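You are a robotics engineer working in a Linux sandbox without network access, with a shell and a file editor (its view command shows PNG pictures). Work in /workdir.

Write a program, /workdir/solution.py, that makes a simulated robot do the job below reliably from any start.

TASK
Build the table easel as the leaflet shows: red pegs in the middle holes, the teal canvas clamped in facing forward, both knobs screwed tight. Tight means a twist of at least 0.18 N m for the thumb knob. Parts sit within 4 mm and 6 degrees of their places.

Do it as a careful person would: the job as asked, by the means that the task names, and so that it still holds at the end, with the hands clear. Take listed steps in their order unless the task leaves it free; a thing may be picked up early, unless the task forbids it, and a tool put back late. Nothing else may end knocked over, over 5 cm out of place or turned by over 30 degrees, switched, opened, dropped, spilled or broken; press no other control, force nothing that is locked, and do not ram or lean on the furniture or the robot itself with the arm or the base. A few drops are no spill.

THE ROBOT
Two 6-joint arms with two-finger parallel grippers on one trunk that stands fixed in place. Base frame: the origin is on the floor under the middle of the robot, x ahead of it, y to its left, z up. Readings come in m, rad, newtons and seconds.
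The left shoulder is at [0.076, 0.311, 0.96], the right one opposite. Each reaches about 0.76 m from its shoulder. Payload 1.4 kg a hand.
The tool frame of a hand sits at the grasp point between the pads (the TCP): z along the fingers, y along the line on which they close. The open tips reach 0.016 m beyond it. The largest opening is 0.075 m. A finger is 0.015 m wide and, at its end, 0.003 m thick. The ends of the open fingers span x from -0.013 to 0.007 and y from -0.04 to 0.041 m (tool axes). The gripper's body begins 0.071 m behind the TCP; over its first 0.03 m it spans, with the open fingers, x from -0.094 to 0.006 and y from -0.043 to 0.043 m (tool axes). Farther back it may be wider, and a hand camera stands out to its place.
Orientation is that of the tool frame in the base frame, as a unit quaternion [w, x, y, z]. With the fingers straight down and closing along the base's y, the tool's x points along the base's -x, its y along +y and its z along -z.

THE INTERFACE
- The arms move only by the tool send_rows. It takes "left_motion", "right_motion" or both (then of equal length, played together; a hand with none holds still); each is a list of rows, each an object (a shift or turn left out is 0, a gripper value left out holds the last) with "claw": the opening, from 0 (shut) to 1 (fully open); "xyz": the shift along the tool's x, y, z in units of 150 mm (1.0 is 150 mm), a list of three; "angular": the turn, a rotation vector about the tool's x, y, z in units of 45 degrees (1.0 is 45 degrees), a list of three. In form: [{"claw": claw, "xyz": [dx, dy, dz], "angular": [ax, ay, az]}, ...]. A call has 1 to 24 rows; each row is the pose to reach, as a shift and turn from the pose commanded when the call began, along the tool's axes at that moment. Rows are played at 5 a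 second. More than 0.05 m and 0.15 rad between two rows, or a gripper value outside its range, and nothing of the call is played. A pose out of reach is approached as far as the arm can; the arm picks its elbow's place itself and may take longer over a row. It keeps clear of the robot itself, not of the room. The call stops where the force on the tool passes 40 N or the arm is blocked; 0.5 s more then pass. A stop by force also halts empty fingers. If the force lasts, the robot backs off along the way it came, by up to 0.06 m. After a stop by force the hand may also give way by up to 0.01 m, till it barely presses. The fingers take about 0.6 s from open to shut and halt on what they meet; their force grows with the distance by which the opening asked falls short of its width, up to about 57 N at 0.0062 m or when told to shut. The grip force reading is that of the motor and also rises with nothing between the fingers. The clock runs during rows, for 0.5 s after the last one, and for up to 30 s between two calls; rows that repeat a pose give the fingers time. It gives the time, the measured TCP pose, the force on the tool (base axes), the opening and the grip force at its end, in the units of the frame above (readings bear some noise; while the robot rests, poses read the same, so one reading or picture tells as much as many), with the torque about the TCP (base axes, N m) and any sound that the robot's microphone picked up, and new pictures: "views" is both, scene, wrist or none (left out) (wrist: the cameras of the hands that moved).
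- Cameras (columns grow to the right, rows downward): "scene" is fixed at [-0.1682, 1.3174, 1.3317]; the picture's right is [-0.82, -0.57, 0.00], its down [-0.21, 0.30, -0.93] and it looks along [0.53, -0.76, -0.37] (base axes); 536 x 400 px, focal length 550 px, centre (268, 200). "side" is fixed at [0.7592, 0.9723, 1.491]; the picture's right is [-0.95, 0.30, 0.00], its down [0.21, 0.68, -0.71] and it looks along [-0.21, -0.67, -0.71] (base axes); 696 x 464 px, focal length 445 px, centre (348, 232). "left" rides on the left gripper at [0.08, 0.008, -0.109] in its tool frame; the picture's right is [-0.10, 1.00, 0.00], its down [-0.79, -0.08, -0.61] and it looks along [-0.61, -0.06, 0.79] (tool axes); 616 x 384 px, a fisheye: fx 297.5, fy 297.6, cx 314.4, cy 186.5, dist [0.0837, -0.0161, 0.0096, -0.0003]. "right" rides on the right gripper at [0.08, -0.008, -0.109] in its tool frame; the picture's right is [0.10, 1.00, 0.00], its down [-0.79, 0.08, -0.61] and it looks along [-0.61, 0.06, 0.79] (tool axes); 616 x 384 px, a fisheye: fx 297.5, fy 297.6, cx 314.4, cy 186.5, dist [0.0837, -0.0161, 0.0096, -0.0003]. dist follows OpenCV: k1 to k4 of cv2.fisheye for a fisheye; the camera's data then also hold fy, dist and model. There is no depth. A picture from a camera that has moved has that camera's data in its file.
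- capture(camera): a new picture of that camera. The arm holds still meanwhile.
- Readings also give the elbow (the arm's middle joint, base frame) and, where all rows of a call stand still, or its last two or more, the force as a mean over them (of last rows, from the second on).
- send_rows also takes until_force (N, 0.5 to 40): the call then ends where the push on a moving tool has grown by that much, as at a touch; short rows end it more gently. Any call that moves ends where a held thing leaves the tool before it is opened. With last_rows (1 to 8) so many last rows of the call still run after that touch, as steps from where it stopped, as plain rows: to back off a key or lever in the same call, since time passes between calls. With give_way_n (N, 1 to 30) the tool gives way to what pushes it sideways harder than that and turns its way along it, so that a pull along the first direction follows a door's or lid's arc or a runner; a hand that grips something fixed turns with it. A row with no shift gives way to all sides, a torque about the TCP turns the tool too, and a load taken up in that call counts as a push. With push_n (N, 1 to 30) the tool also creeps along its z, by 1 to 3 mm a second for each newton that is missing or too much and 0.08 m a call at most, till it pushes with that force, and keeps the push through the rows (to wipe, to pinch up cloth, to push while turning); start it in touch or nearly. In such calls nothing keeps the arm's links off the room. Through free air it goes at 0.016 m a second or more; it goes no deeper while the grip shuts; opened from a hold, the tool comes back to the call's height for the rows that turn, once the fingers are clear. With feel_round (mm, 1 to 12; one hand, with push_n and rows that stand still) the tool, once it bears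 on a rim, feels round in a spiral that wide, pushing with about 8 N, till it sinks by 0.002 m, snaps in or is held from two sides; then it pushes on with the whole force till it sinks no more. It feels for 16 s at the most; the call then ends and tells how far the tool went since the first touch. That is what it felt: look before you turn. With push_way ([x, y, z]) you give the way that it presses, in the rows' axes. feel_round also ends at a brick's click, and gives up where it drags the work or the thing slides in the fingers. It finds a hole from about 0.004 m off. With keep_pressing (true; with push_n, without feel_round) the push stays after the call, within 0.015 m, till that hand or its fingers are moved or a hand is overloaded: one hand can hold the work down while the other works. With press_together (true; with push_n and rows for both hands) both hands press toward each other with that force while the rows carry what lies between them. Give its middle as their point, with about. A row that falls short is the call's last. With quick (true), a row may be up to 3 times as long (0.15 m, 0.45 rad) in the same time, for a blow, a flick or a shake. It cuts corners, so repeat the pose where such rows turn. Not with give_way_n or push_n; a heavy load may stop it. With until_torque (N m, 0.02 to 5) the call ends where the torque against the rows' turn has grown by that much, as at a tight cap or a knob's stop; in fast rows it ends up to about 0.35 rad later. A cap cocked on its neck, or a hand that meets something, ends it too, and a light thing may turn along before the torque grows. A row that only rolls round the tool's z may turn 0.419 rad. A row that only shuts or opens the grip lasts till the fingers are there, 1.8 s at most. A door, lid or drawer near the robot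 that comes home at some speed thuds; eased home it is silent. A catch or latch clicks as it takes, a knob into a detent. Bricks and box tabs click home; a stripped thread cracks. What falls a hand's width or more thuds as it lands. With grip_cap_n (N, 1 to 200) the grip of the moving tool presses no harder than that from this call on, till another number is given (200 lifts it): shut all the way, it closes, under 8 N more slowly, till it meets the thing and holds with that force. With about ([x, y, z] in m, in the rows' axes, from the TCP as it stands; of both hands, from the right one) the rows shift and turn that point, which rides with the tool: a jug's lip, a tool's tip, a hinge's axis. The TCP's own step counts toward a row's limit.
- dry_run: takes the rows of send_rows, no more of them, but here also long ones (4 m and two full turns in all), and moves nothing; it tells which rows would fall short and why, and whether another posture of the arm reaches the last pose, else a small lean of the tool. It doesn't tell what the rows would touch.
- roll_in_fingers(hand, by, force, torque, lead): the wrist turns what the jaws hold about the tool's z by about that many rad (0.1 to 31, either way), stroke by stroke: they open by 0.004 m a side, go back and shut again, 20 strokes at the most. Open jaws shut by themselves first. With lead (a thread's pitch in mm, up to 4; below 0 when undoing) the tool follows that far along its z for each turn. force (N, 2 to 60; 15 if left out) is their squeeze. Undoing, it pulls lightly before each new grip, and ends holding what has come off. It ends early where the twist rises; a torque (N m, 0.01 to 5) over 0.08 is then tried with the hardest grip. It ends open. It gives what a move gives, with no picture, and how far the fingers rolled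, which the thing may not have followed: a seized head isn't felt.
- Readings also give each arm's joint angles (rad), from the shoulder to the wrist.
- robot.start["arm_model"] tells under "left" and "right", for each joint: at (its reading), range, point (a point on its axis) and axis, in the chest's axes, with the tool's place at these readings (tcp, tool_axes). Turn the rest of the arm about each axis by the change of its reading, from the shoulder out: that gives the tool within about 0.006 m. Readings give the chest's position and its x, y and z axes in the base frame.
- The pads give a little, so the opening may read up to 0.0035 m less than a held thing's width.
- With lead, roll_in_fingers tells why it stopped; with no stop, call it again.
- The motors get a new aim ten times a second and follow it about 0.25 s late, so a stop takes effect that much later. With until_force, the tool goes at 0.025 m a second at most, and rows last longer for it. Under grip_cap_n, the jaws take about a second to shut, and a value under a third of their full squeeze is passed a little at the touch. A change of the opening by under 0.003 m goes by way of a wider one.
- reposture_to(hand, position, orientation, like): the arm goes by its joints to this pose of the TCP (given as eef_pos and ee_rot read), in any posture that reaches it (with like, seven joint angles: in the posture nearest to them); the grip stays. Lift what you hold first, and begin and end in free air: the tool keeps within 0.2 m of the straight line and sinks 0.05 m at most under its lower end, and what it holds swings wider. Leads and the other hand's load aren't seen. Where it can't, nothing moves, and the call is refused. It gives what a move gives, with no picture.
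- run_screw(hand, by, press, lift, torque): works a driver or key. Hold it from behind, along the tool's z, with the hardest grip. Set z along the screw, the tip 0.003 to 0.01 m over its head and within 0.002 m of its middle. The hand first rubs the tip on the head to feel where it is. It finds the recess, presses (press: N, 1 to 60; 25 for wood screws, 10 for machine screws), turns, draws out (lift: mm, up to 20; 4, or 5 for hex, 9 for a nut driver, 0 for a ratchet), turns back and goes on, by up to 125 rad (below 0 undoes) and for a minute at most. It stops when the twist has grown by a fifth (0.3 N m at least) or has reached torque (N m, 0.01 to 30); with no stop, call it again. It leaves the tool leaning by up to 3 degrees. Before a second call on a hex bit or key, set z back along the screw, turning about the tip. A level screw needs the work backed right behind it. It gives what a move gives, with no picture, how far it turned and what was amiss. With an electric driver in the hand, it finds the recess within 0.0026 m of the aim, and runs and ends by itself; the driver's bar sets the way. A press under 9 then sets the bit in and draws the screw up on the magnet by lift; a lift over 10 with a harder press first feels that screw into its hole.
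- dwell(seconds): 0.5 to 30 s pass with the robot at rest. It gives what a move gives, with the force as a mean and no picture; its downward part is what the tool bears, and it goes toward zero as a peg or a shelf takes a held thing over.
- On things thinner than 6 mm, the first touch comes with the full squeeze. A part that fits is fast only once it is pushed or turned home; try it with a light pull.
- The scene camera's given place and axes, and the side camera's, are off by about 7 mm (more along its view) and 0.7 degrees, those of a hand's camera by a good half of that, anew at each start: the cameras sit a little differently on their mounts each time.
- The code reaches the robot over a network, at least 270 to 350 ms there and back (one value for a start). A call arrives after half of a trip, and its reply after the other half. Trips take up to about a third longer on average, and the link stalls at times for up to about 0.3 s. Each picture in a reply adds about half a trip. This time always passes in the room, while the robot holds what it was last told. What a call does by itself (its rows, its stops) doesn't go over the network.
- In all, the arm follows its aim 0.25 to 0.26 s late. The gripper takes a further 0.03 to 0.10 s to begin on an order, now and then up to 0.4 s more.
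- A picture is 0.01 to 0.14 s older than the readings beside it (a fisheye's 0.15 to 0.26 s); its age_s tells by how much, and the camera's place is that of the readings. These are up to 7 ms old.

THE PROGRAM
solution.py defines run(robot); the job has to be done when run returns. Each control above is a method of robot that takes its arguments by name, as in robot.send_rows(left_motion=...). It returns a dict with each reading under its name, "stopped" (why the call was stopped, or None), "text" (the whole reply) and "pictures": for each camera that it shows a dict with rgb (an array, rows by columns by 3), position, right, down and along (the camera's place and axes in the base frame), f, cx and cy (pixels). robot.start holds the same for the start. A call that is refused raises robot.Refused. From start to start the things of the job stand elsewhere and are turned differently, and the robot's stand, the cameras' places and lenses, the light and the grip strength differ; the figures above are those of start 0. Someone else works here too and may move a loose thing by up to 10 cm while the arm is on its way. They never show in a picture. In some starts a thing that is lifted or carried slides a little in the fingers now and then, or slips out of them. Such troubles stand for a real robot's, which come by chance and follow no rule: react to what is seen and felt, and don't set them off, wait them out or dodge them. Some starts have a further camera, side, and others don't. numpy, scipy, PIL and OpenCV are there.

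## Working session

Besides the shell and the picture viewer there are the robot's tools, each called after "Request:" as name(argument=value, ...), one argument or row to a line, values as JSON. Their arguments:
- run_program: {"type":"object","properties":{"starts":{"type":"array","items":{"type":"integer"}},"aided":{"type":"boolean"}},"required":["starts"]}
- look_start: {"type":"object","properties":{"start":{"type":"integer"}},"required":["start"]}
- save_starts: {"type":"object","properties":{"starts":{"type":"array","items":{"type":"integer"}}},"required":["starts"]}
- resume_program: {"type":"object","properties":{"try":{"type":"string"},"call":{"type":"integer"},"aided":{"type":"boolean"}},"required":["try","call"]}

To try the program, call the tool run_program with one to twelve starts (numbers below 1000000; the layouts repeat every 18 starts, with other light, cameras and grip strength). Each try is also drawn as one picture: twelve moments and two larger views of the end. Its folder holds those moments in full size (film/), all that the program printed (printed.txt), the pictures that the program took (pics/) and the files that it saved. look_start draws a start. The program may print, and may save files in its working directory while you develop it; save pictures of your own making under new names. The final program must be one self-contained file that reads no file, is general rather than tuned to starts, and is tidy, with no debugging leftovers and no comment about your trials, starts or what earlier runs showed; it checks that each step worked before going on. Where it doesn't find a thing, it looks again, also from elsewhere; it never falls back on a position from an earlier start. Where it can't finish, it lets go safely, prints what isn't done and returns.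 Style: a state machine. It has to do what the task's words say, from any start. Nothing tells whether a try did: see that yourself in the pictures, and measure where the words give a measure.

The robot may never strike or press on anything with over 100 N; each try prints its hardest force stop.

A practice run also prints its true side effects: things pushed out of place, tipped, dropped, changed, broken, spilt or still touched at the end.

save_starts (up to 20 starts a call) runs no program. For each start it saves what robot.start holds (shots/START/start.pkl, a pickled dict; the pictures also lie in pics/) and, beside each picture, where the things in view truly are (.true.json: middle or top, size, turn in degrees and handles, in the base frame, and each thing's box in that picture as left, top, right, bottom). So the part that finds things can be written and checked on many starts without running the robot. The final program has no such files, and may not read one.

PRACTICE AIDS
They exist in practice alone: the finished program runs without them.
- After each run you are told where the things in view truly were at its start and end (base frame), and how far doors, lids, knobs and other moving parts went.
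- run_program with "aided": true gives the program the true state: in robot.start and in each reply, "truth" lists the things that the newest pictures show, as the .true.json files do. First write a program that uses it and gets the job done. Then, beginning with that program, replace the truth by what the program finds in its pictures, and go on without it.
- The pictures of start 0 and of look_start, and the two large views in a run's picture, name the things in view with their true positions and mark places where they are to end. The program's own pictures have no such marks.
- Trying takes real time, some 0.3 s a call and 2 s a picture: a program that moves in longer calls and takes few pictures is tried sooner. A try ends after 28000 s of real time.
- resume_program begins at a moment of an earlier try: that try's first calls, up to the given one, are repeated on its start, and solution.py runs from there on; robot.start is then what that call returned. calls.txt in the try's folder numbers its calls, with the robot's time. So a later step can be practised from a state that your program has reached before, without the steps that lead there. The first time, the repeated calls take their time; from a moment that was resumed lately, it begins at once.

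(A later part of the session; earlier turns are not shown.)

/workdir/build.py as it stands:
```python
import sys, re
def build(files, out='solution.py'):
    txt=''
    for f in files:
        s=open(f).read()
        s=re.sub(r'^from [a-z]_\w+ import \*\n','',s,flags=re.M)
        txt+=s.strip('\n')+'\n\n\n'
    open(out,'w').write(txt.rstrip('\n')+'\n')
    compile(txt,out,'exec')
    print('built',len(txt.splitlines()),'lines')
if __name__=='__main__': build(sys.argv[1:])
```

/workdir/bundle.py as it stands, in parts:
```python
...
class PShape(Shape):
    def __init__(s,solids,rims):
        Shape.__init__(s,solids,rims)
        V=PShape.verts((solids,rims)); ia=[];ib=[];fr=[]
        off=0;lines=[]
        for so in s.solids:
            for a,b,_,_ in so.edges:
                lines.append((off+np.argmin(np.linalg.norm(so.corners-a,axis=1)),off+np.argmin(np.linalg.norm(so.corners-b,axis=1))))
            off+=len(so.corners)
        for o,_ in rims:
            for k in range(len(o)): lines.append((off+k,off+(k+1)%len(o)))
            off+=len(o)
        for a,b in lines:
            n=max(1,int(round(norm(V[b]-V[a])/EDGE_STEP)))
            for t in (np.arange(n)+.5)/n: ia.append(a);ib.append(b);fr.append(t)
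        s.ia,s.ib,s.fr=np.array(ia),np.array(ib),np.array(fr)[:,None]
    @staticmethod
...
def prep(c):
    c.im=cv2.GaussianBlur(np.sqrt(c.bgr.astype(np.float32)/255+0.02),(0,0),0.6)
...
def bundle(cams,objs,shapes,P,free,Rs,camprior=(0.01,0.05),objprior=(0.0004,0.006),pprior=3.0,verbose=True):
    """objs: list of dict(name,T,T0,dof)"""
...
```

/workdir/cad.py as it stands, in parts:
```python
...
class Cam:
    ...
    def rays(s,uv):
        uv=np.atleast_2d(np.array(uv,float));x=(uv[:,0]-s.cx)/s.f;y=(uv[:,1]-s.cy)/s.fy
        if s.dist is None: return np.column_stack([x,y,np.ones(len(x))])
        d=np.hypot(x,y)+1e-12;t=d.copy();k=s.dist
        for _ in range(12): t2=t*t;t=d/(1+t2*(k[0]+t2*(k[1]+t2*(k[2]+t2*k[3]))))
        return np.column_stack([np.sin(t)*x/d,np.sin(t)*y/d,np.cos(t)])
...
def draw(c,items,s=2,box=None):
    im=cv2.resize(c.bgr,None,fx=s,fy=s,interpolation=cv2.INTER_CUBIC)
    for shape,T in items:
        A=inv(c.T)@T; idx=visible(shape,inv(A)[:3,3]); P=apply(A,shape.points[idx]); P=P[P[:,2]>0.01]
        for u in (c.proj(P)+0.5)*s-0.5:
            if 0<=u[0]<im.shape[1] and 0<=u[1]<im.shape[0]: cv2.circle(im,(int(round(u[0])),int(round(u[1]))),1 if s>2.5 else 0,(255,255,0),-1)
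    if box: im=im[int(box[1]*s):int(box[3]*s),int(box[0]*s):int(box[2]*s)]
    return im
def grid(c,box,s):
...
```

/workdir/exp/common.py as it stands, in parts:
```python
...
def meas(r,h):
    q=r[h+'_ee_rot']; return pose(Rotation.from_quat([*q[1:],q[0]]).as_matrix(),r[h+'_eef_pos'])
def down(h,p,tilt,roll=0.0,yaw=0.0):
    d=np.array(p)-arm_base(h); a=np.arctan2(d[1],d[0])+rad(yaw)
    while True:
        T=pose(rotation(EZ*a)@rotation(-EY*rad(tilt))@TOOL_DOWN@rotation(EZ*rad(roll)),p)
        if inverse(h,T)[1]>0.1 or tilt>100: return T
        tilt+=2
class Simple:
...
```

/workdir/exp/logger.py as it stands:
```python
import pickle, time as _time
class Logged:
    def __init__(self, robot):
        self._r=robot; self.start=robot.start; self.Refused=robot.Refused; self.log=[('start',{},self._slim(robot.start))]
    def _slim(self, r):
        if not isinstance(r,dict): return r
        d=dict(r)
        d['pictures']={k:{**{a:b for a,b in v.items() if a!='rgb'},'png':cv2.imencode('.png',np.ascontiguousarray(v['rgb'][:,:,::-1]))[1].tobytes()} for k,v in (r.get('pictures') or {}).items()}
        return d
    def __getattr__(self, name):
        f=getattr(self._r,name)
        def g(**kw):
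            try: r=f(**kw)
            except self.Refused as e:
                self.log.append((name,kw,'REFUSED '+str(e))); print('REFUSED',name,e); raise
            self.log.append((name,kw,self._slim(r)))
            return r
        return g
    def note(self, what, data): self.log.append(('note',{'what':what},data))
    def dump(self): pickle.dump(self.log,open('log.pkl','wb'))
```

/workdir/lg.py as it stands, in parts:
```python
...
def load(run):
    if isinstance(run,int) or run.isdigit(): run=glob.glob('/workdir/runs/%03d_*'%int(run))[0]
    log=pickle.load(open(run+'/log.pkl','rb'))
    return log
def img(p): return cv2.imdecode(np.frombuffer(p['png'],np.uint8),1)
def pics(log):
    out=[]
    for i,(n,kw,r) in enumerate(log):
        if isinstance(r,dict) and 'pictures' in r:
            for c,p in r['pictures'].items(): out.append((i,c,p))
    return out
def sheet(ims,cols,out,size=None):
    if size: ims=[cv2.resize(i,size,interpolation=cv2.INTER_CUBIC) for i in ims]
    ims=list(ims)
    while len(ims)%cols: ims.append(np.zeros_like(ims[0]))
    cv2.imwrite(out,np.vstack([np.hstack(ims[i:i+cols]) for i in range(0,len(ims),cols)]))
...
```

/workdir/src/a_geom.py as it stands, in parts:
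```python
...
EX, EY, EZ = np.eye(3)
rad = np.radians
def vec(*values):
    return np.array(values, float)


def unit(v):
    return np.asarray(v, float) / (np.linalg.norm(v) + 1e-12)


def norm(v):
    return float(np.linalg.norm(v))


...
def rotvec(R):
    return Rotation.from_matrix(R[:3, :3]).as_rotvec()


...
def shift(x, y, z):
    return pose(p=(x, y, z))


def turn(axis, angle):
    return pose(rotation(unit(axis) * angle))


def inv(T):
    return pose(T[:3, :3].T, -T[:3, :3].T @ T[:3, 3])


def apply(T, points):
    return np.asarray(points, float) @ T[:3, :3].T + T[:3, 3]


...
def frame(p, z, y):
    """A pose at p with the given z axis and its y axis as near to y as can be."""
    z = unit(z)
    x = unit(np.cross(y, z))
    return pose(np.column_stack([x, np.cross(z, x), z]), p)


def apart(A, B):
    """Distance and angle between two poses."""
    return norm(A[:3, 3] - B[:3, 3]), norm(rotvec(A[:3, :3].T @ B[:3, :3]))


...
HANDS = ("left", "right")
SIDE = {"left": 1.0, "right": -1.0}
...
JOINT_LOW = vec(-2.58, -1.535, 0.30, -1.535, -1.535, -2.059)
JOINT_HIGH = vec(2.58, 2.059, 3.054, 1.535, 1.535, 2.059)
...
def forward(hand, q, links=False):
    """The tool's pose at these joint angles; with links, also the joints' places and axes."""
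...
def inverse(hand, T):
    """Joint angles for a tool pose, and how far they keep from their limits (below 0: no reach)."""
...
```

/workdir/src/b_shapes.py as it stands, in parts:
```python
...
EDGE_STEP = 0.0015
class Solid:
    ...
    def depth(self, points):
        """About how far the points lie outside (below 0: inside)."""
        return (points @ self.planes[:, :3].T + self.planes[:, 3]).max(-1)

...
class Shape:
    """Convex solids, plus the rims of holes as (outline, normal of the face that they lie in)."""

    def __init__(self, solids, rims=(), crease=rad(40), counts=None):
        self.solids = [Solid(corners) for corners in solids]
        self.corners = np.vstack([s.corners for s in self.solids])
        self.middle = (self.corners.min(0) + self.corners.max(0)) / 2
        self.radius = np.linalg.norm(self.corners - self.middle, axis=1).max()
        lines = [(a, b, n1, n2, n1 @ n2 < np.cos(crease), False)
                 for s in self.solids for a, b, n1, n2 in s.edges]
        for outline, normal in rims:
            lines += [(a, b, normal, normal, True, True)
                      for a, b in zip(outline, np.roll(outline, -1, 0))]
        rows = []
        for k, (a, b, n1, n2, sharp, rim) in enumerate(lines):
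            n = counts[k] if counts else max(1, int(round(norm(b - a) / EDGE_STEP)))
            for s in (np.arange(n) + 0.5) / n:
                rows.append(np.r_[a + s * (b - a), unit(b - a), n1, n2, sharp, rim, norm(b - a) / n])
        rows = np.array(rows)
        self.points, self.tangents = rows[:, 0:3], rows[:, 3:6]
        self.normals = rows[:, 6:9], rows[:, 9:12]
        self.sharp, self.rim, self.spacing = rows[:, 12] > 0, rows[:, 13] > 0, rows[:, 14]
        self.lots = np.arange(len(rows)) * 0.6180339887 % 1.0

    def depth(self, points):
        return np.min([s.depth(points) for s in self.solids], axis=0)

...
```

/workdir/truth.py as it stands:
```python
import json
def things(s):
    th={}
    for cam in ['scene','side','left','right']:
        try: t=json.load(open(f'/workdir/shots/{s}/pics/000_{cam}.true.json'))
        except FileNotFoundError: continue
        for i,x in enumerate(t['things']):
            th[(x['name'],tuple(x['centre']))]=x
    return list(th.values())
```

View /workdir/tmp/a.png

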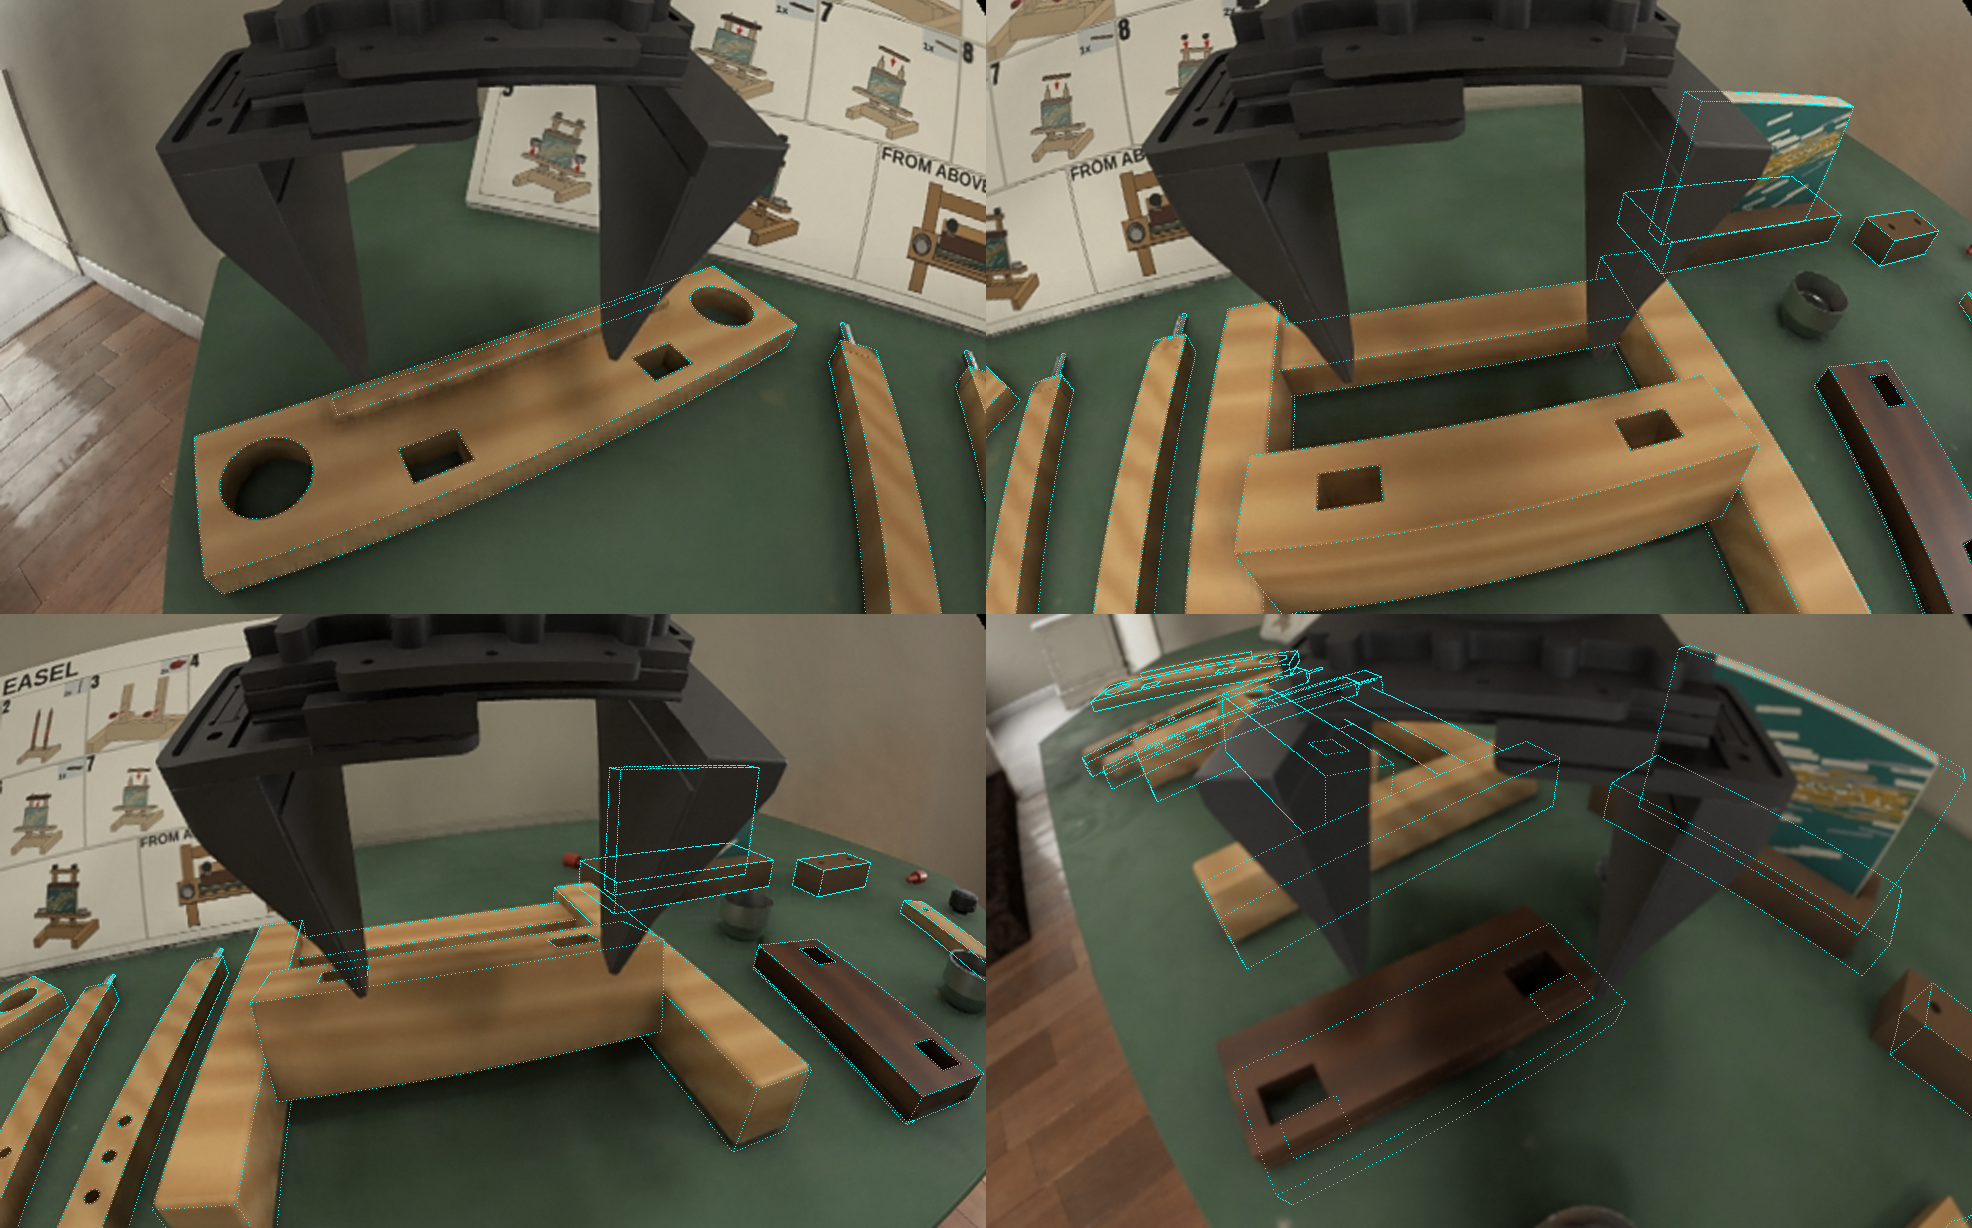

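```bash
cd /workdir
cat >> exp/common.py <<'EOF'
def goj(S,h,T,step=0.11,**kw):
    q0=inverse(h,S.cmd[h])[0]; q1=inverse(h,T)[0]
    n=2
    while True:
        P=[forward(h,q0+(q1-q0)*i/n) for i in range(n+1)]
        if all(max(apart(a,b)[0]/0.04,apart(a,b)[1]/0.13)<1 for a,b in zip(P,P[1:])): break
        n+=1
    P=P[1:]
    while P:
        rows=[]
        for X in P[:24]:
            D=inv(S.cmd[h])@X; rows.append({'xyz':list(map(float,D[:3,3]/0.15)),'angular':list(map(float,rotvec(D)/(np.pi/4)))})
        r=S.R.send_rows(**{h+'_motion':rows},**kw); S.cmd[h]=P[:24][-1]; P=P[24:]
        if r['stopped']: print('STOP',r['stopped'])
    return r
def cam_in_tool(h):
    s=SIDE[h]; return frame(vec(0.0795,0.008*s,-0.1094),vec(-0.6086,-0.06*s,0.7912),vec(-0.7875,-0.077*s,-0.6115))
EOF
cat > exp/e3.py <<'EOF'
def main(R):
    S=Simple(R); rng=np.random.default_rng(1)
    for h,aim,o in (('left',vec(0.53,0.28,0.76),'right'),('right',vec(0.52,0.08,0.76),'left')):
        goj(S,o,down(o,(0.30,0.50*SIDE[o],1.0),10))
        qs=[]
        while len(qs)<34:
            q=rng.uniform(JOINT_LOW+0.1,JOINT_HIGH-0.1); q[0]=rng.uniform(-0.9,0.9)
            T=forward(h,q); C=T@cam_in_tool(h); d=aim-C[:3,3]
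            pts=apply(T,[(0,0,0.016),(0.08,0,-0.109),(-0.094,0.04,-0.07),(-0.094,-0.04,-0.07),(-0.044,0,-0.24)])
            if pts[:,2].min()<0.885 or pts[:,0].max()>0.62 or pts[:,0].min()<0.24 or norm(d)>0.40: continue
            if unit(d)@unit(C[:3,2]-0.35*C[:3,1])<0.93: continue
            qs.append(q)
        q=inverse(h,S.cmd[h])[0]
        while qs:
            k=int(np.argmin([np.abs(x-q).max() for x in qs])); q=qs.pop(k)
            r=goj(S,h,forward(h,q)); R.capture(camera=h)
EOF
python3 build.py src/a_geom.py exp/logger.py exp/common.py exp/e3.py
```

```text
built 241 lines
```

Request:
run_program(
  starts=[0,18,36],
)

```text
start 0: the program ran to its end; ended at 237 s after 139 calls; force stops 0; side effects: none; picture: runs/005_start0/film.png
truly, at the start (base frame, m): easel foot middle [0.528, 0.221, 0.769], turned -94.0 degrees; easel upright middle [0.54, 0.376, 0.747], turned -94.0 degrees; stop peg middle [0.74, 0.046, 0.747], turned 112.0 degrees; palette cup middle [0.427, -0.079, 0.754], turned -113.0 degrees; easel upright middle [0.528, 0.442, 0.747], turned -86.0 degrees; stop peg middle [0.578, -0.293, 0.747], turned -1.0 degrees; palette cup middle [0.568, 0.0, 0.754], turned 176.0 degrees; easel ledge middle [0.55, 0.585, 0.75], turned 143.0 degrees; teal canvas middle [0.665, -0.018, 0.797], turned -90.0 degrees; canvas clamp middle [0.452, 0.021, 0.748], turned 167.0 degrees; head rail middle [0.47, -0.166, 0.746], turned 153.0 degrees; thumb knob middle [0.742, -0.078, 0.75], turned 180.0 degrees; thumb knob middle [0.509, -0.267, 0.75], turned -110.0 degrees; peg block middle [0.612, -0.175, 0.753], turned -90.0 degrees; canvas block middle [0.665, -0.018, 0.753], turned -90.0 degrees
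truly, at the end (base frame, m): easel foot middle [0.528, 0.221, 0.769], turned -94.0 degrees; easel upright middle [0.54, 0.376, 0.747], turned -94.0 degrees; stop peg middle [0.74, 0.046, 0.747], turned 112.0 degrees; palette cup middle [0.427, -0.079, 0.754], turned -113.0 degrees; easel upright middle [0.528, 0.442, 0.747], turned -86.0 degrees; palette cup middle [0.568, 0.0, 0.754], turned 176.0 degrees; easel ledge middle [0.55, 0.585, 0.75], turned 143.0 degrees; teal canvas middle [0.665, -0.018, 0.797], turned -90.0 degrees; canvas clamp middle [0.452, 0.021, 0.748], turned 167.0 degrees; head rail middle [0.47, -0.166, 0.746], turned 153.0 degrees; thumb knob middle [0.742, -0.078, 0.75], turned 180.0 degrees; thumb knob middle [0.509, -0.267, 0.75], turned -110.0 degrees; canvas block middle [0.665, -0.018, 0.753], turned -90.0 degrees; peg block middle [0.612, -0.175, 0.753], turned -90.0 degrees

start 18: the program ran to its end; ended at 239 s after 138 calls; force stops 0; side effects: none; picture: runs/005_start18/film.png
truly, at the start (base frame, m): easel foot middle [0.528, 0.221, 0.769], turned -94.0 degrees; easel upright middle [0.54, 0.376, 0.747], turned -94.0 degrees; stop peg middle [0.74, 0.046, 0.747], turned 112.0 degrees; palette cup middle [0.427, -0.079, 0.754], turned -113.0 degrees; easel upright middle [0.528, 0.442, 0.747], turned -86.0 degrees; stop peg middle [0.578, -0.293, 0.747], turned -1.0 degrees; palette cup middle [0.568, 0.0, 0.754], turned 176.0 degrees; easel ledge middle [0.55, 0.585, 0.75], turned 143.0 degrees; teal canvas middle [0.665, -0.018, 0.797], turned -90.0 degrees; canvas clamp middle [0.452, 0.021, 0.748], turned 167.0 degrees; head rail middle [0.47, -0.166, 0.746], turned 153.0 degrees;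 thumb knob middle [0.742, -0.078, 0.75], turned 180.0 degrees; thumb knob middle [0.509, -0.267, 0.75], turned -110.0 degrees; peg block middle [0.612, -0.175, 0.753], turned -90.0 degrees; canvas block middle [0.665, -0.018, 0.753], turned -90.0 degrees
truly, at the end (base frame, m): easel foot middle [0.528, 0.221, 0.769], turned -94.0 degrees; easel upright middle [0.54, 0.376, 0.747], turned -94.0 degrees; stop peg middle [0.74, 0.046, 0.747], turned 112.0 degrees; palette cup middle [0.427, -0.079, 0.754], turned -113.0 degrees; easel upright middle [0.528, 0.442, 0.747], turned -86.0 degrees; stop peg middle [0.578, -0.293, 0.747], turned -1.0 degrees; palette cup middle [0.568, 0.0, 0.754], turned 176.0 degrees; easel ledge middle [0.55, 0.585, 0.75], turned 143.0 degrees; teal canvas middle [0.665, -0.018, 0.797], turned -90.0 degrees; canvas clamp middle [0.452, 0.021, 0.748], turned 167.0 degrees; head rail middle [0.47, -0.166, 0.746], turned 153.0 degrees; thumb knob middle [0.742, -0.078, 0.75], turned 180.0 degrees; thumb knob middle [0.509, -0.267, 0.75], turned -110.0 degrees; canvas block middle [0.665, -0.018, 0.753], turned -90.0 degrees; peg block middle [0.612, -0.175, 0.753], turned -90.0 degrees

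start 36: the program ran to its end; ended at 234 s after 138 calls; force stops 0; side effects: none; picture: runs/005_start36/film.png
truly, at the start (base frame, m): easel foot middle [0.528, 0.221, 0.769], turned -94.0 degrees; easel upright middle [0.54, 0.376, 0.747], turned -94.0 degrees; stop peg middle [0.74, 0.046, 0.747], turned 112.0 degrees; palette cup middle [0.427, -0.079, 0.754], turned -113.0 degrees; easel upright middle [0.528, 0.442, 0.747], turned -86.0 degrees; stop peg middle [0.578, -0.293, 0.747], turned -1.0 degrees; palette cup middle [0.568, 0.0, 0.754], turned 176.0 degrees; easel ledge middle [0.55, 0.585, 0.75], turned 143.0 degrees; teal canvas middle [0.665, -0.018, 0.797], turned -90.0 degrees; canvas clamp middle [0.452, 0.021, 0.748], turned 167.0 degrees; head rail middle [0.47, -0.166, 0.746], turned 153.0 degrees; thumb knob middle [0.742, -0.078, 0.75], turned 180.0 degrees; thumb knob middle [0.509, -0.267, 0.75], turned -110.0 degrees; peg block middle [0.612, -0.175, 0.753], turned -90.0 degrees; canvas block middle [0.665, -0.018, 0.753], turned -90.0 degrees
truly, at the end (base frame, m): easel foot middle [0.528, 0.221, 0.769], turned -94.0 degrees; easel upright middle [0.54, 0.376, 0.747], turned -94.0 degrees; stop peg middle [0.74, 0.046, 0.747], turned 112.0 degrees; palette cup middle [0.427, -0.079, 0.754], turned -113.0 degrees; easel upright middle [0.528, 0.442, 0.747], turned -86.0 degrees; stop peg middle [0.578, -0.293, 0.747], turned -1.0 degrees; palette cup middle [0.568, 0.0, 0.754], turned 176.0 degrees; easel ledge middle [0.55, 0.585, 0.75], turned 143.0 degrees; teal canvas middle [0.665, -0.018, 0.797], turned -90.0 degrees; canvas clamp middle [0.452, 0.021, 0.748], turned 167.0 degrees; head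 rail middle [0.47, -0.166, 0.746], turned 153.0 degrees; thumb knob middle [0.742, -0.078, 0.75], turned 180.0 degrees; thumb knob middle [0.509, -0.267, 0.75], turned -110.0 degrees; canvas block middle [0.665, -0.018, 0.753], turned -90.0 degrees; peg block middle [0.612, -0.175, 0.753], turned -90.0 degrees
```

```bash
cd /workdir; ls runs; python3 - <<'EOF'
from cad import *
P=[p for i,c,p in pics(load(4)) if c=='left' and i>0]
print(len(P))
a=grid(Cam(P[0]),(100,90,560,340),3); b=grid(Cam(P[3]),(100,90,560,340),3)
cv2.imwrite('tmp/a.png',np.vstack([a,b]))
EOF
```

```text
002_start0
003_start0
004_start4
005_start0
005_start18
005_start36
5
```

View /workdir/tmp/a.png

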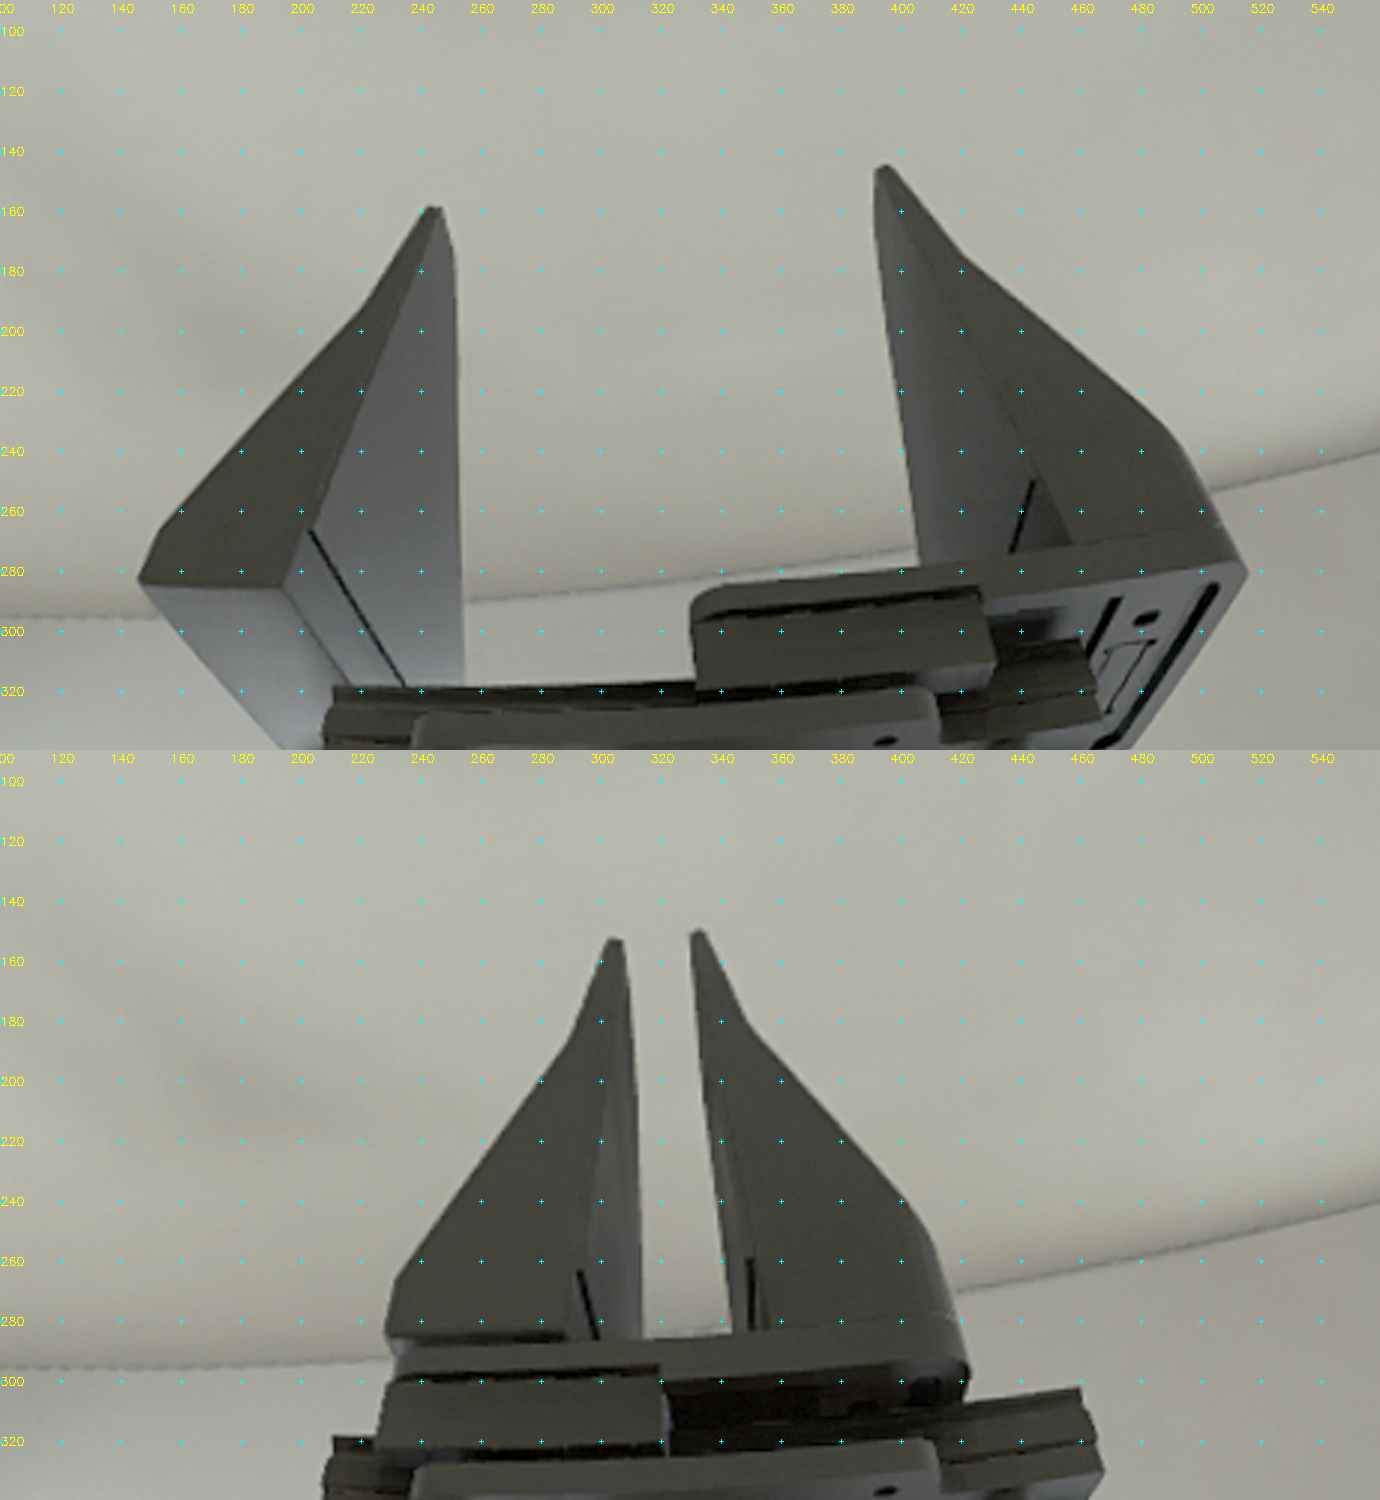

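```bash
cd /workdir; cat > exp/e4.py <<'EOF'
def main(R):
    S=Simple(R)
    for h,o in (('left','right'),('right','left')):
        s=SIDE[h]
        goj(S,o,down(o,(0.35,-0.35*s,1.0),30))
        goj(S,h,frame(vec(0.56,0.10*s,1.05),vec(1,0,0),EY))
        for p,z in (((0.42,-0.10*s,1.05),(0.15,s,-0.6)),((0.50,-0.06*s,1.08),(0.3,s,-0.7))):
            T=frame(vec(*p),vec(*z),np.cross(EZ,z)); print(inverse(o,T)[1])
            goj(S,o,T); R.capture(camera=o)
        for roll in (60*s,100*s,-60*s):
            goj(S,h,frame(vec(0.56,0.12*s,1.05),vec(1,0,0),EY)@turn(EZ,rad(roll))); R.capture(camera=o)
        goj(S,o,down(o,(0.35,-0.35*s,1.0),30))
        goj(S,h,down(h,(0.35,0.35*s,1.0),30))
        R.capture(camera='scene')
        break
EOF
python3 build.py src/a_geom.py exp/logger.py exp/common.py exp/e4.py
python3 - <<'EOF'
from cad import *
log=load(4)
P=[(i,p) for i,c,p in pics(log) if c=='left' and i>0]
c=Cam(P[0][1]); T=inv(meas(log[P[0][0]-1][2],'left'))@c.T; print(T[:3,3]*1e3)
def tri(a,b,s):
    o1=T[:3,3]-s*EY*0.0749/2;o2=T[:3,3]-s*EY*0.0108/2
    r=c.rays([a,b])@T[:3,:3].T
    t=np.linalg.lstsq(np.column_stack([r[0],-r[1]]),o2-o1,rcond=None)[0]
    p1=o1+t[0]*r[0];p2=o2+t[1]*r[1]
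    print(s,(p1+p2)/2*1e3,'%.1f'%(norm(p1-p2)*1e3))
for a,b in [((246.5,158.5),(306.5,152.7)),((242,158.7),(302,152.7)),((221,191),(289,187)),((153,266),(231,266)),((146,283),(228,285)),((193,286),(288,286)),((202.5,266.5),(292.5,263))]: tri(a,b,-1)
for a,b in [((391.5,145.7),(330,150)),((395.5,144.5),(334,149.5)),((420,175),(349,182)),((490,235),(404,244)),((507,266),(418,280)),((515,280),(423,297)),((444,249.5),(349.5,259)),((426,286),(319.5,294))]: tri(a,b,1)
EOF
```

```text
built 240 lines
[  79.6    7.9 -109.9]
-1 [   0.4    1.6   22.0] 0.2
-1 [   1.0   -0.7   21.5] 0.2
-1 [   0.2   -5.8   -5.0] 0.6
-1 [  -0.2  -23.7  -47.6] 0.2
-1 [   0.6  -22.8  -56.1] 0.3
-1 [   2.0   -2.4  -57.9] 0.4
-1 [   1.6   -1.5  -49.0] 0.2
1 [   0.7    3.0   22.4] 0.2
1 [   1.1    5.1   22.2] 0.2
1 [   0.8   10.1   -5.5] 0.7
1 [   2.3   25.4  -45.1] 0.3
1 [  -0.9   27.7  -57.4] 0.5
1 [  -0.5   27.7  -63.7] 0.8
1 [   1.8    6.5  -48.8] 0.1
1 [   2.3   -3.5  -62.0] 0.4
```

Request:
run_program(
  starts=[4],
)

```text
start 4: the program ran to its end; ended at 31 s after 15 calls; force stops 0; side effects: none; picture: runs/006_start4/film.png
truly, at the start (base frame, m): easel foot middle [0.361, 0.294, 0.769], turned -89.0 degrees; easel upright middle [0.358, 0.444, 0.747], turned -92.0 degrees; stop peg middle [0.441, -0.023, 0.747], turned -157.0 degrees; palette cup middle [0.665, 0.0, 0.754], turned 77.0 degrees; easel upright middle [0.382, 0.509, 0.747], turned -95.0 degrees; stop peg middle [0.647, -0.088, 0.747], turned 105.0 degrees; palette cup middle [0.37, 0.019, 0.754], turned -110.0 degrees; easel ledge middle [0.416, 0.681, 0.75], turned -115.0 degrees; teal canvas middle [0.637, 0.159, 0.797], turned -91.0 degrees; canvas clamp middle [0.434, 0.114, 0.749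], turned -9.0 degrees; head rail middle [0.266, -0.023, 0.746], turned 84.0 degrees; thumb knob middle [0.516, 0.029, 0.75], turned -47.0 degrees; thumb knob middle [0.366, -0.092, 0.75], turned -59.0 degrees; peg block middle [0.462, -0.125, 0.753], turned -90.0 degrees
truly, at the end (base frame, m): easel foot middle [0.361, 0.294, 0.769], turned -89.0 degrees; easel upright middle [0.358, 0.444, 0.747], turned -92.0 degrees; stop peg middle [0.441, -0.023, 0.747], turned -157.0 degrees; palette cup middle [0.665, 0.0, 0.754], turned 77.0 degrees; easel upright middle [0.382, 0.509, 0.747], turned -95.0 degrees; stop peg middle [0.647, -0.088, 0.747], turned 105.0 degrees; palette cup middle [0.37, 0.019, 0.754], turned -110.0 degrees; easel ledge middle [0.416, 0.681, 0.75], turned -115.0 degrees; teal canvas middle [0.637, 0.159, 0.797], turned -91.0 degrees; canvas clamp middle [0.434, 0.114, 0.749], turned -9.0 degrees; head rail middle [0.266, -0.023, 0.746], turned 84.0 degrees; thumb knob middle [0.516, 0.029, 0.75], turned -47.0 degrees; thumb knob middle [0.366, -0.092, 0.75], turned -59.0 degrees; peg block middle [0.462, -0.125, 0.753], turned -90.0 degrees; easel leaflet middle [0.643, 0.53, 0.873], turned -91.0 degrees; canvas block middle [0.637, 0.159, 0.753], turned -91.0 degrees
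0.6103343294842818
0.6280673878417333
```

```bash
cd /workdir; python3 - <<'EOF'
from cad import *
P=[p for i,c,p in pics(load(6)) if i>0]
sheet([(255*(cv2.rotate(img(p),cv2.ROTATE_180)/255.)**0.6).astype(np.uint8) for p in P[:4]],2,'tmp/a.png',(924,576))
EOF
```

```text
(no output)
```

View /workdir/tmp/a.png

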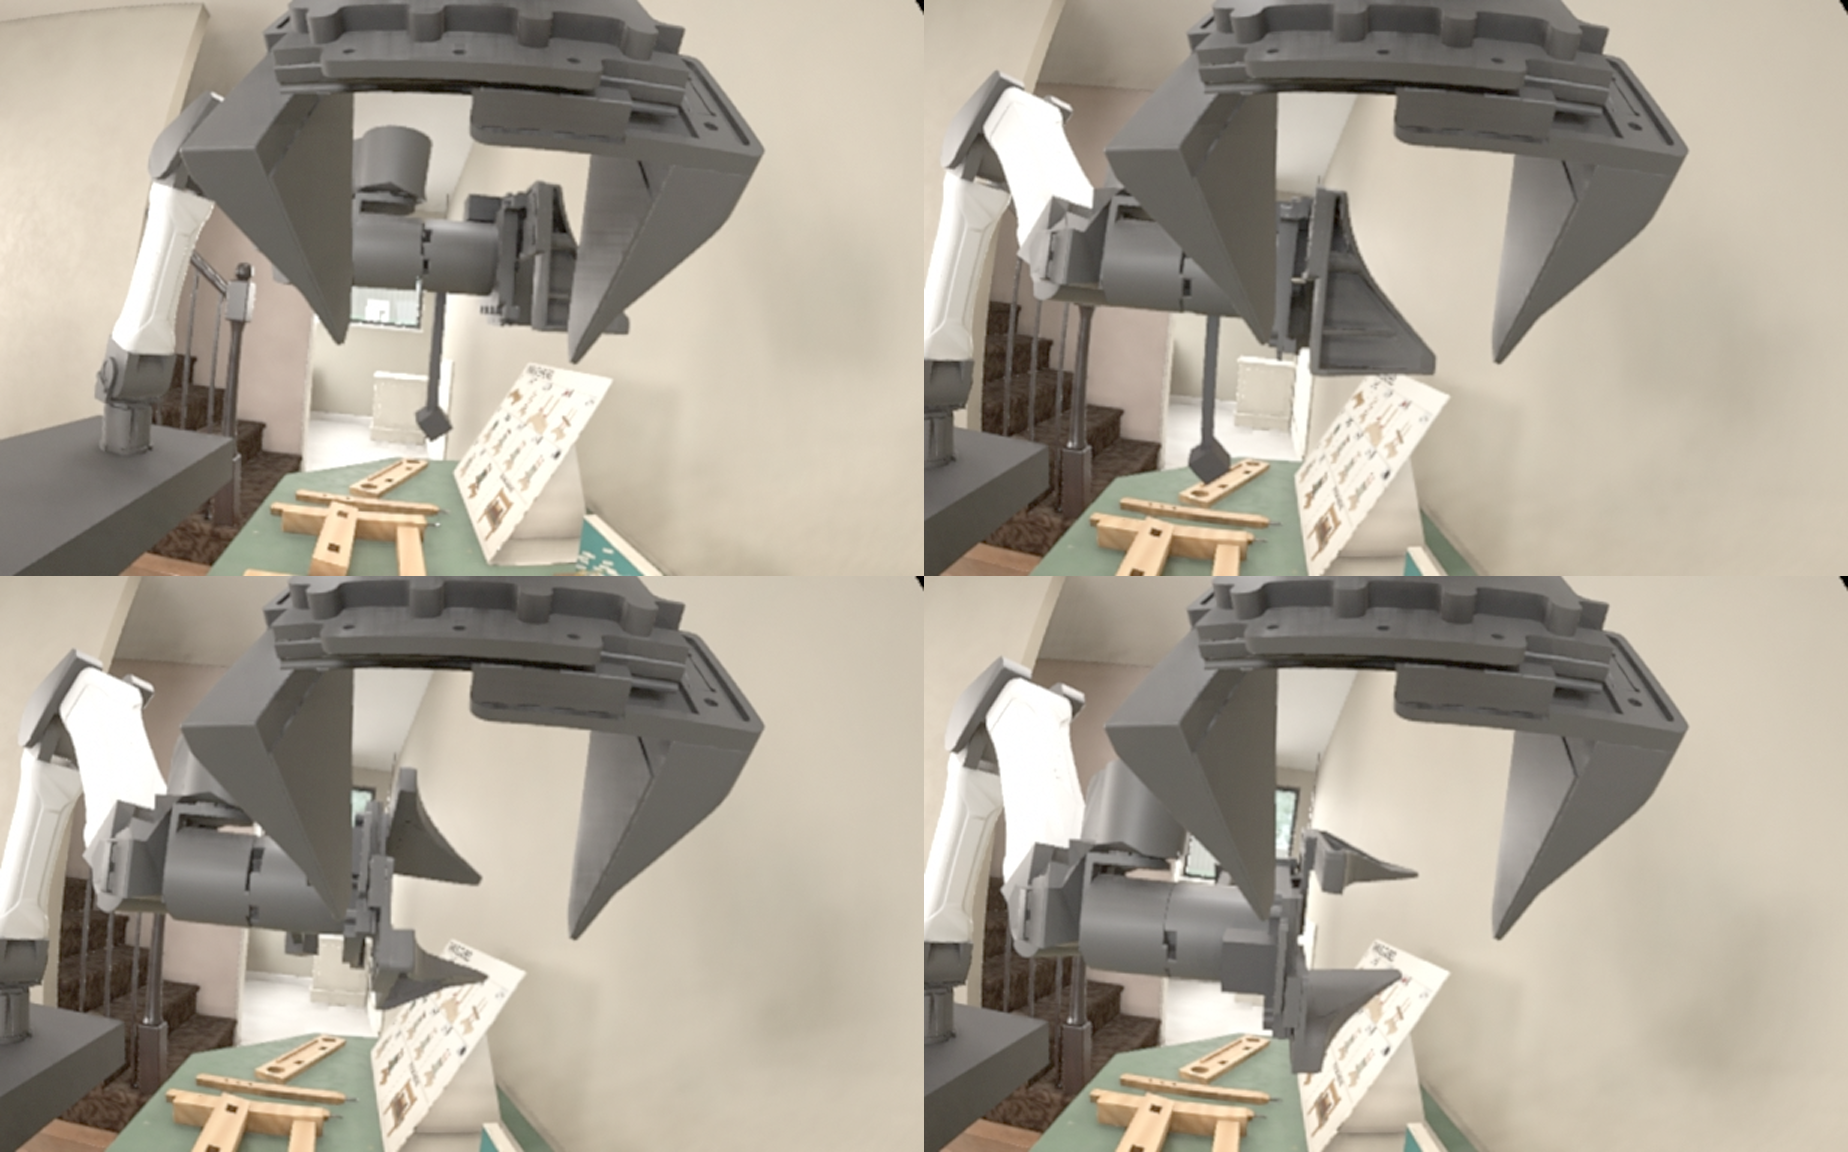

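```bash
cd /workdir; python3 - <<'EOF'
s=open('src/b_shapes.py').read()
s=s.replace("def __init__(self, solids, rims=(), crease=rad(40), counts=None):","def __init__(self, solids, rims=(), crease=rad(25)):")
s=s.replace("""        for k, (a, b, n1, n2, sharp, rim) in enumerate(lines):
            n = counts[k] if counts else max(1, int(round(norm(b - a) / EDGE_STEP)))
""","""        for a, b, n1, n2, sharp, rim in lines:
            n = max(1, int(round(norm(b - a) / EDGE_STEP)))
""")
s=s.replace("""        rows = np.array(rows)
""","""        rows = np.array(rows)
        self.outer = np.ones(len(rows), bool)
        for face, other in ((rows[:, 6:9], rows[:, 9:12]), (rows[:, 9:12], rows[:, 6:9])):
            inward = face * (face * other).sum(1, keepdims=True) - other
            inward /= np.linalg.norm(inward, axis=1, keepdims=True) + 1e-9
            self.outer &= self.depth(rows[:, 0:3] + 2e-5 * face + 3e-4 * inward) > 0
        rows = rows[self.outer]
""")
open('src/b_shapes.py','w').write(s)
s=open('bundle.py').read()
s=s.replace("def __init__(s,solids,rims):\n        Shape.__init__(s,solids,rims)","def __init__(s,solids,rims,*a):\n        Shape.__init__(s,solids,rims,*a)")
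s=s.replace("s.ia,s.ib,s.fr=np.array(ia),np.array(ib),np.array(fr)[:,None]","s.ia,s.ib,s.fr=np.array(ia)[s.outer],np.array(ib)[s.outer],np.array(fr)[s.outer,None]")
open('bundle.py','w').write(s)
EOF
cat > t4.py <<'EOF'
from bundle import *
import pickle
F0=dict(xf=6.5,z0=16,z1=-11,z2=-52,z3=-62,t0=2.2,t1=8,t2=24.5,t3=25,b0=-2,b1=-20,b2=-75,b3=-90,zb=5,bb=-8)
def shapes(P):
    p=type('P',(),{k:v*1e-3 for k,v in P.items()}); S={}
    for s,n in ((1,'p'),(-1,'m')):
        sec=lambda z,t,b:np.array([(p.xf,0,z),(p.xf,s*t,z),(b,0,z),(b,s*min(t,0.002),z)])
        A,B,C,D=sec(p.z0,p.t0,p.b0),sec(p.z1,p.t1,p.b1),sec(p.z2,p.t2,p.b2),sec(p.z3,p.t3,p.b3)
        S[n]=([np.vstack([A,B,[(p.bb,0,p.zb)]]),np.vstack([B,C,D])],[],rad(179))
    return S
cams=[];objs=[]
def add(p,h,op):
    c=Cam(p);prep(c);s=SIDE[h]
    c.T=frame(vec(0.0795,0.008*s,-0.1094),vec(-0.6086,-0.06*s,0.7912),vec(-0.7875,-0.077*s,-0.6115));c.T0=c.T.copy();c.op=op;c.h=h
    c.mask=np.zeros(c.bgr.shape[:2],bool);c.mask[272:]=True
    return c
for s in range(18):
    d=pickle.load(open(f'shots/{s}/start.pkl','rb'))
    for h in HANDS: cams.append(add(d['pictures'][h],h,0.0749))
log=load(4)
for i,h,p in pics(log):
    if i>0 and h in HANDS and log[i-1][2][h+'_opening']>0.005:
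        c=add(p,h,log[i-1][2][h+'_opening']); cams.append(c)
objs=[dict(name=n,T=np.eye(4),T0=np.eye(4),sig=[1e-6]*6,pre=(lambda c,s=s:shift(0,s*c.op/2,0))) for s,n in ((1,'p'),(-1,'m'))]
bundle(cams,objs,shapes,F0,[],[20,16,12,10,8,6],camprior=(0.003,0.005))
P,sd=bundle(cams,objs,shapes,F0,[k for k in F0 if k not in('z3','b3')],[8,6,5,4,3,3,2,2,2],camprior=(0.003,0.005),pprior=10)
print({k:round(float(v),1) for k,v in P.items()})
E=np.array([np.r_[(inv(c.T0)@c.T)[:3,3]*1e3,np.degrees(rotvec(inv(c.T0)@c.T)),c.q*100,c.op*1e3] for c in cams])
print(E[:36].mean(0),E[:36].std(0),E[:36,6].min(),cams[0].sd*1e3);print(E[8:10]);print(E[36:])
S={k:Shape(*v) for k,v in shapes(P).items()}
sheet([draw(c,[(S[o['name']],o['pre'](c)) for o in objs],2.6,(100,120,540,320)) for c in (cams[36],cams[int(np.argmin(E[:36,6]))])],1,'tmp/a.png')
EOF
time python3 t4.py | tail -14
```

```text
R 2 n 7049 median |r| 0.15 inl 0.90
R 2 n 7021 median |r| 0.16 inl 0.87
{'xf': 6.0, 'z0': 15.4, 'z1': -11.7, 'z2': -49.4, 'z3': -62.0, 't0': 2.4, 't1': 7.3, 't2': 23.0, 't3': 23.1, 'b0': -6.7, 'b1': -26.6, 'b2': -75.0, 'b3': -90.0, 'zb': 5.0, 'bb': -8.0}
[  -0.3   -0.3    0.6    0.0    0.0    0.0   86.5   74.9] [   2.1    2.0    4.3    0.1    0.1    0.1    2.7    0.0] 79.63904564505098 [   0.7    0.6    0.5    3.4    4.3    2.5]
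[[  -2.9    0.0   -5.6   -0.0    0.0    0.2   88.6   74.9]
 [   1.5    1.3   -0.4   -0.1    0.1    0.1   91.0   74.9]]
[[  -2.9    0.0   -5.6   -0.0    0.0    0.2   88.2   74.9]
 [  -3.0   -0.0   -5.4    0.0    0.0    0.2   90.6   53.2]
 [  -2.9   -0.3   -3.3    0.0    0.1    0.2   87.2   30.0]
 [  -2.9   -0.3   -0.6    0.0    0.1    0.2   83.3   10.8]
 [   1.6    1.2   -0.3   -0.1    0.1    0.1   91.0   74.9]
 [   1.7    1.2   -0.5   -0.1    0.1    0.0   89.3   53.3]
 [   1.7    1.0    1.9   -0.0    0.1    0.0   85.8   29.8]
 [   1.9    1.0    2.4    0.0   -0.0    0.1   87.1   11.2]]
real	0m11.157s
user	0m10.757s
sys	0m0.476s
```

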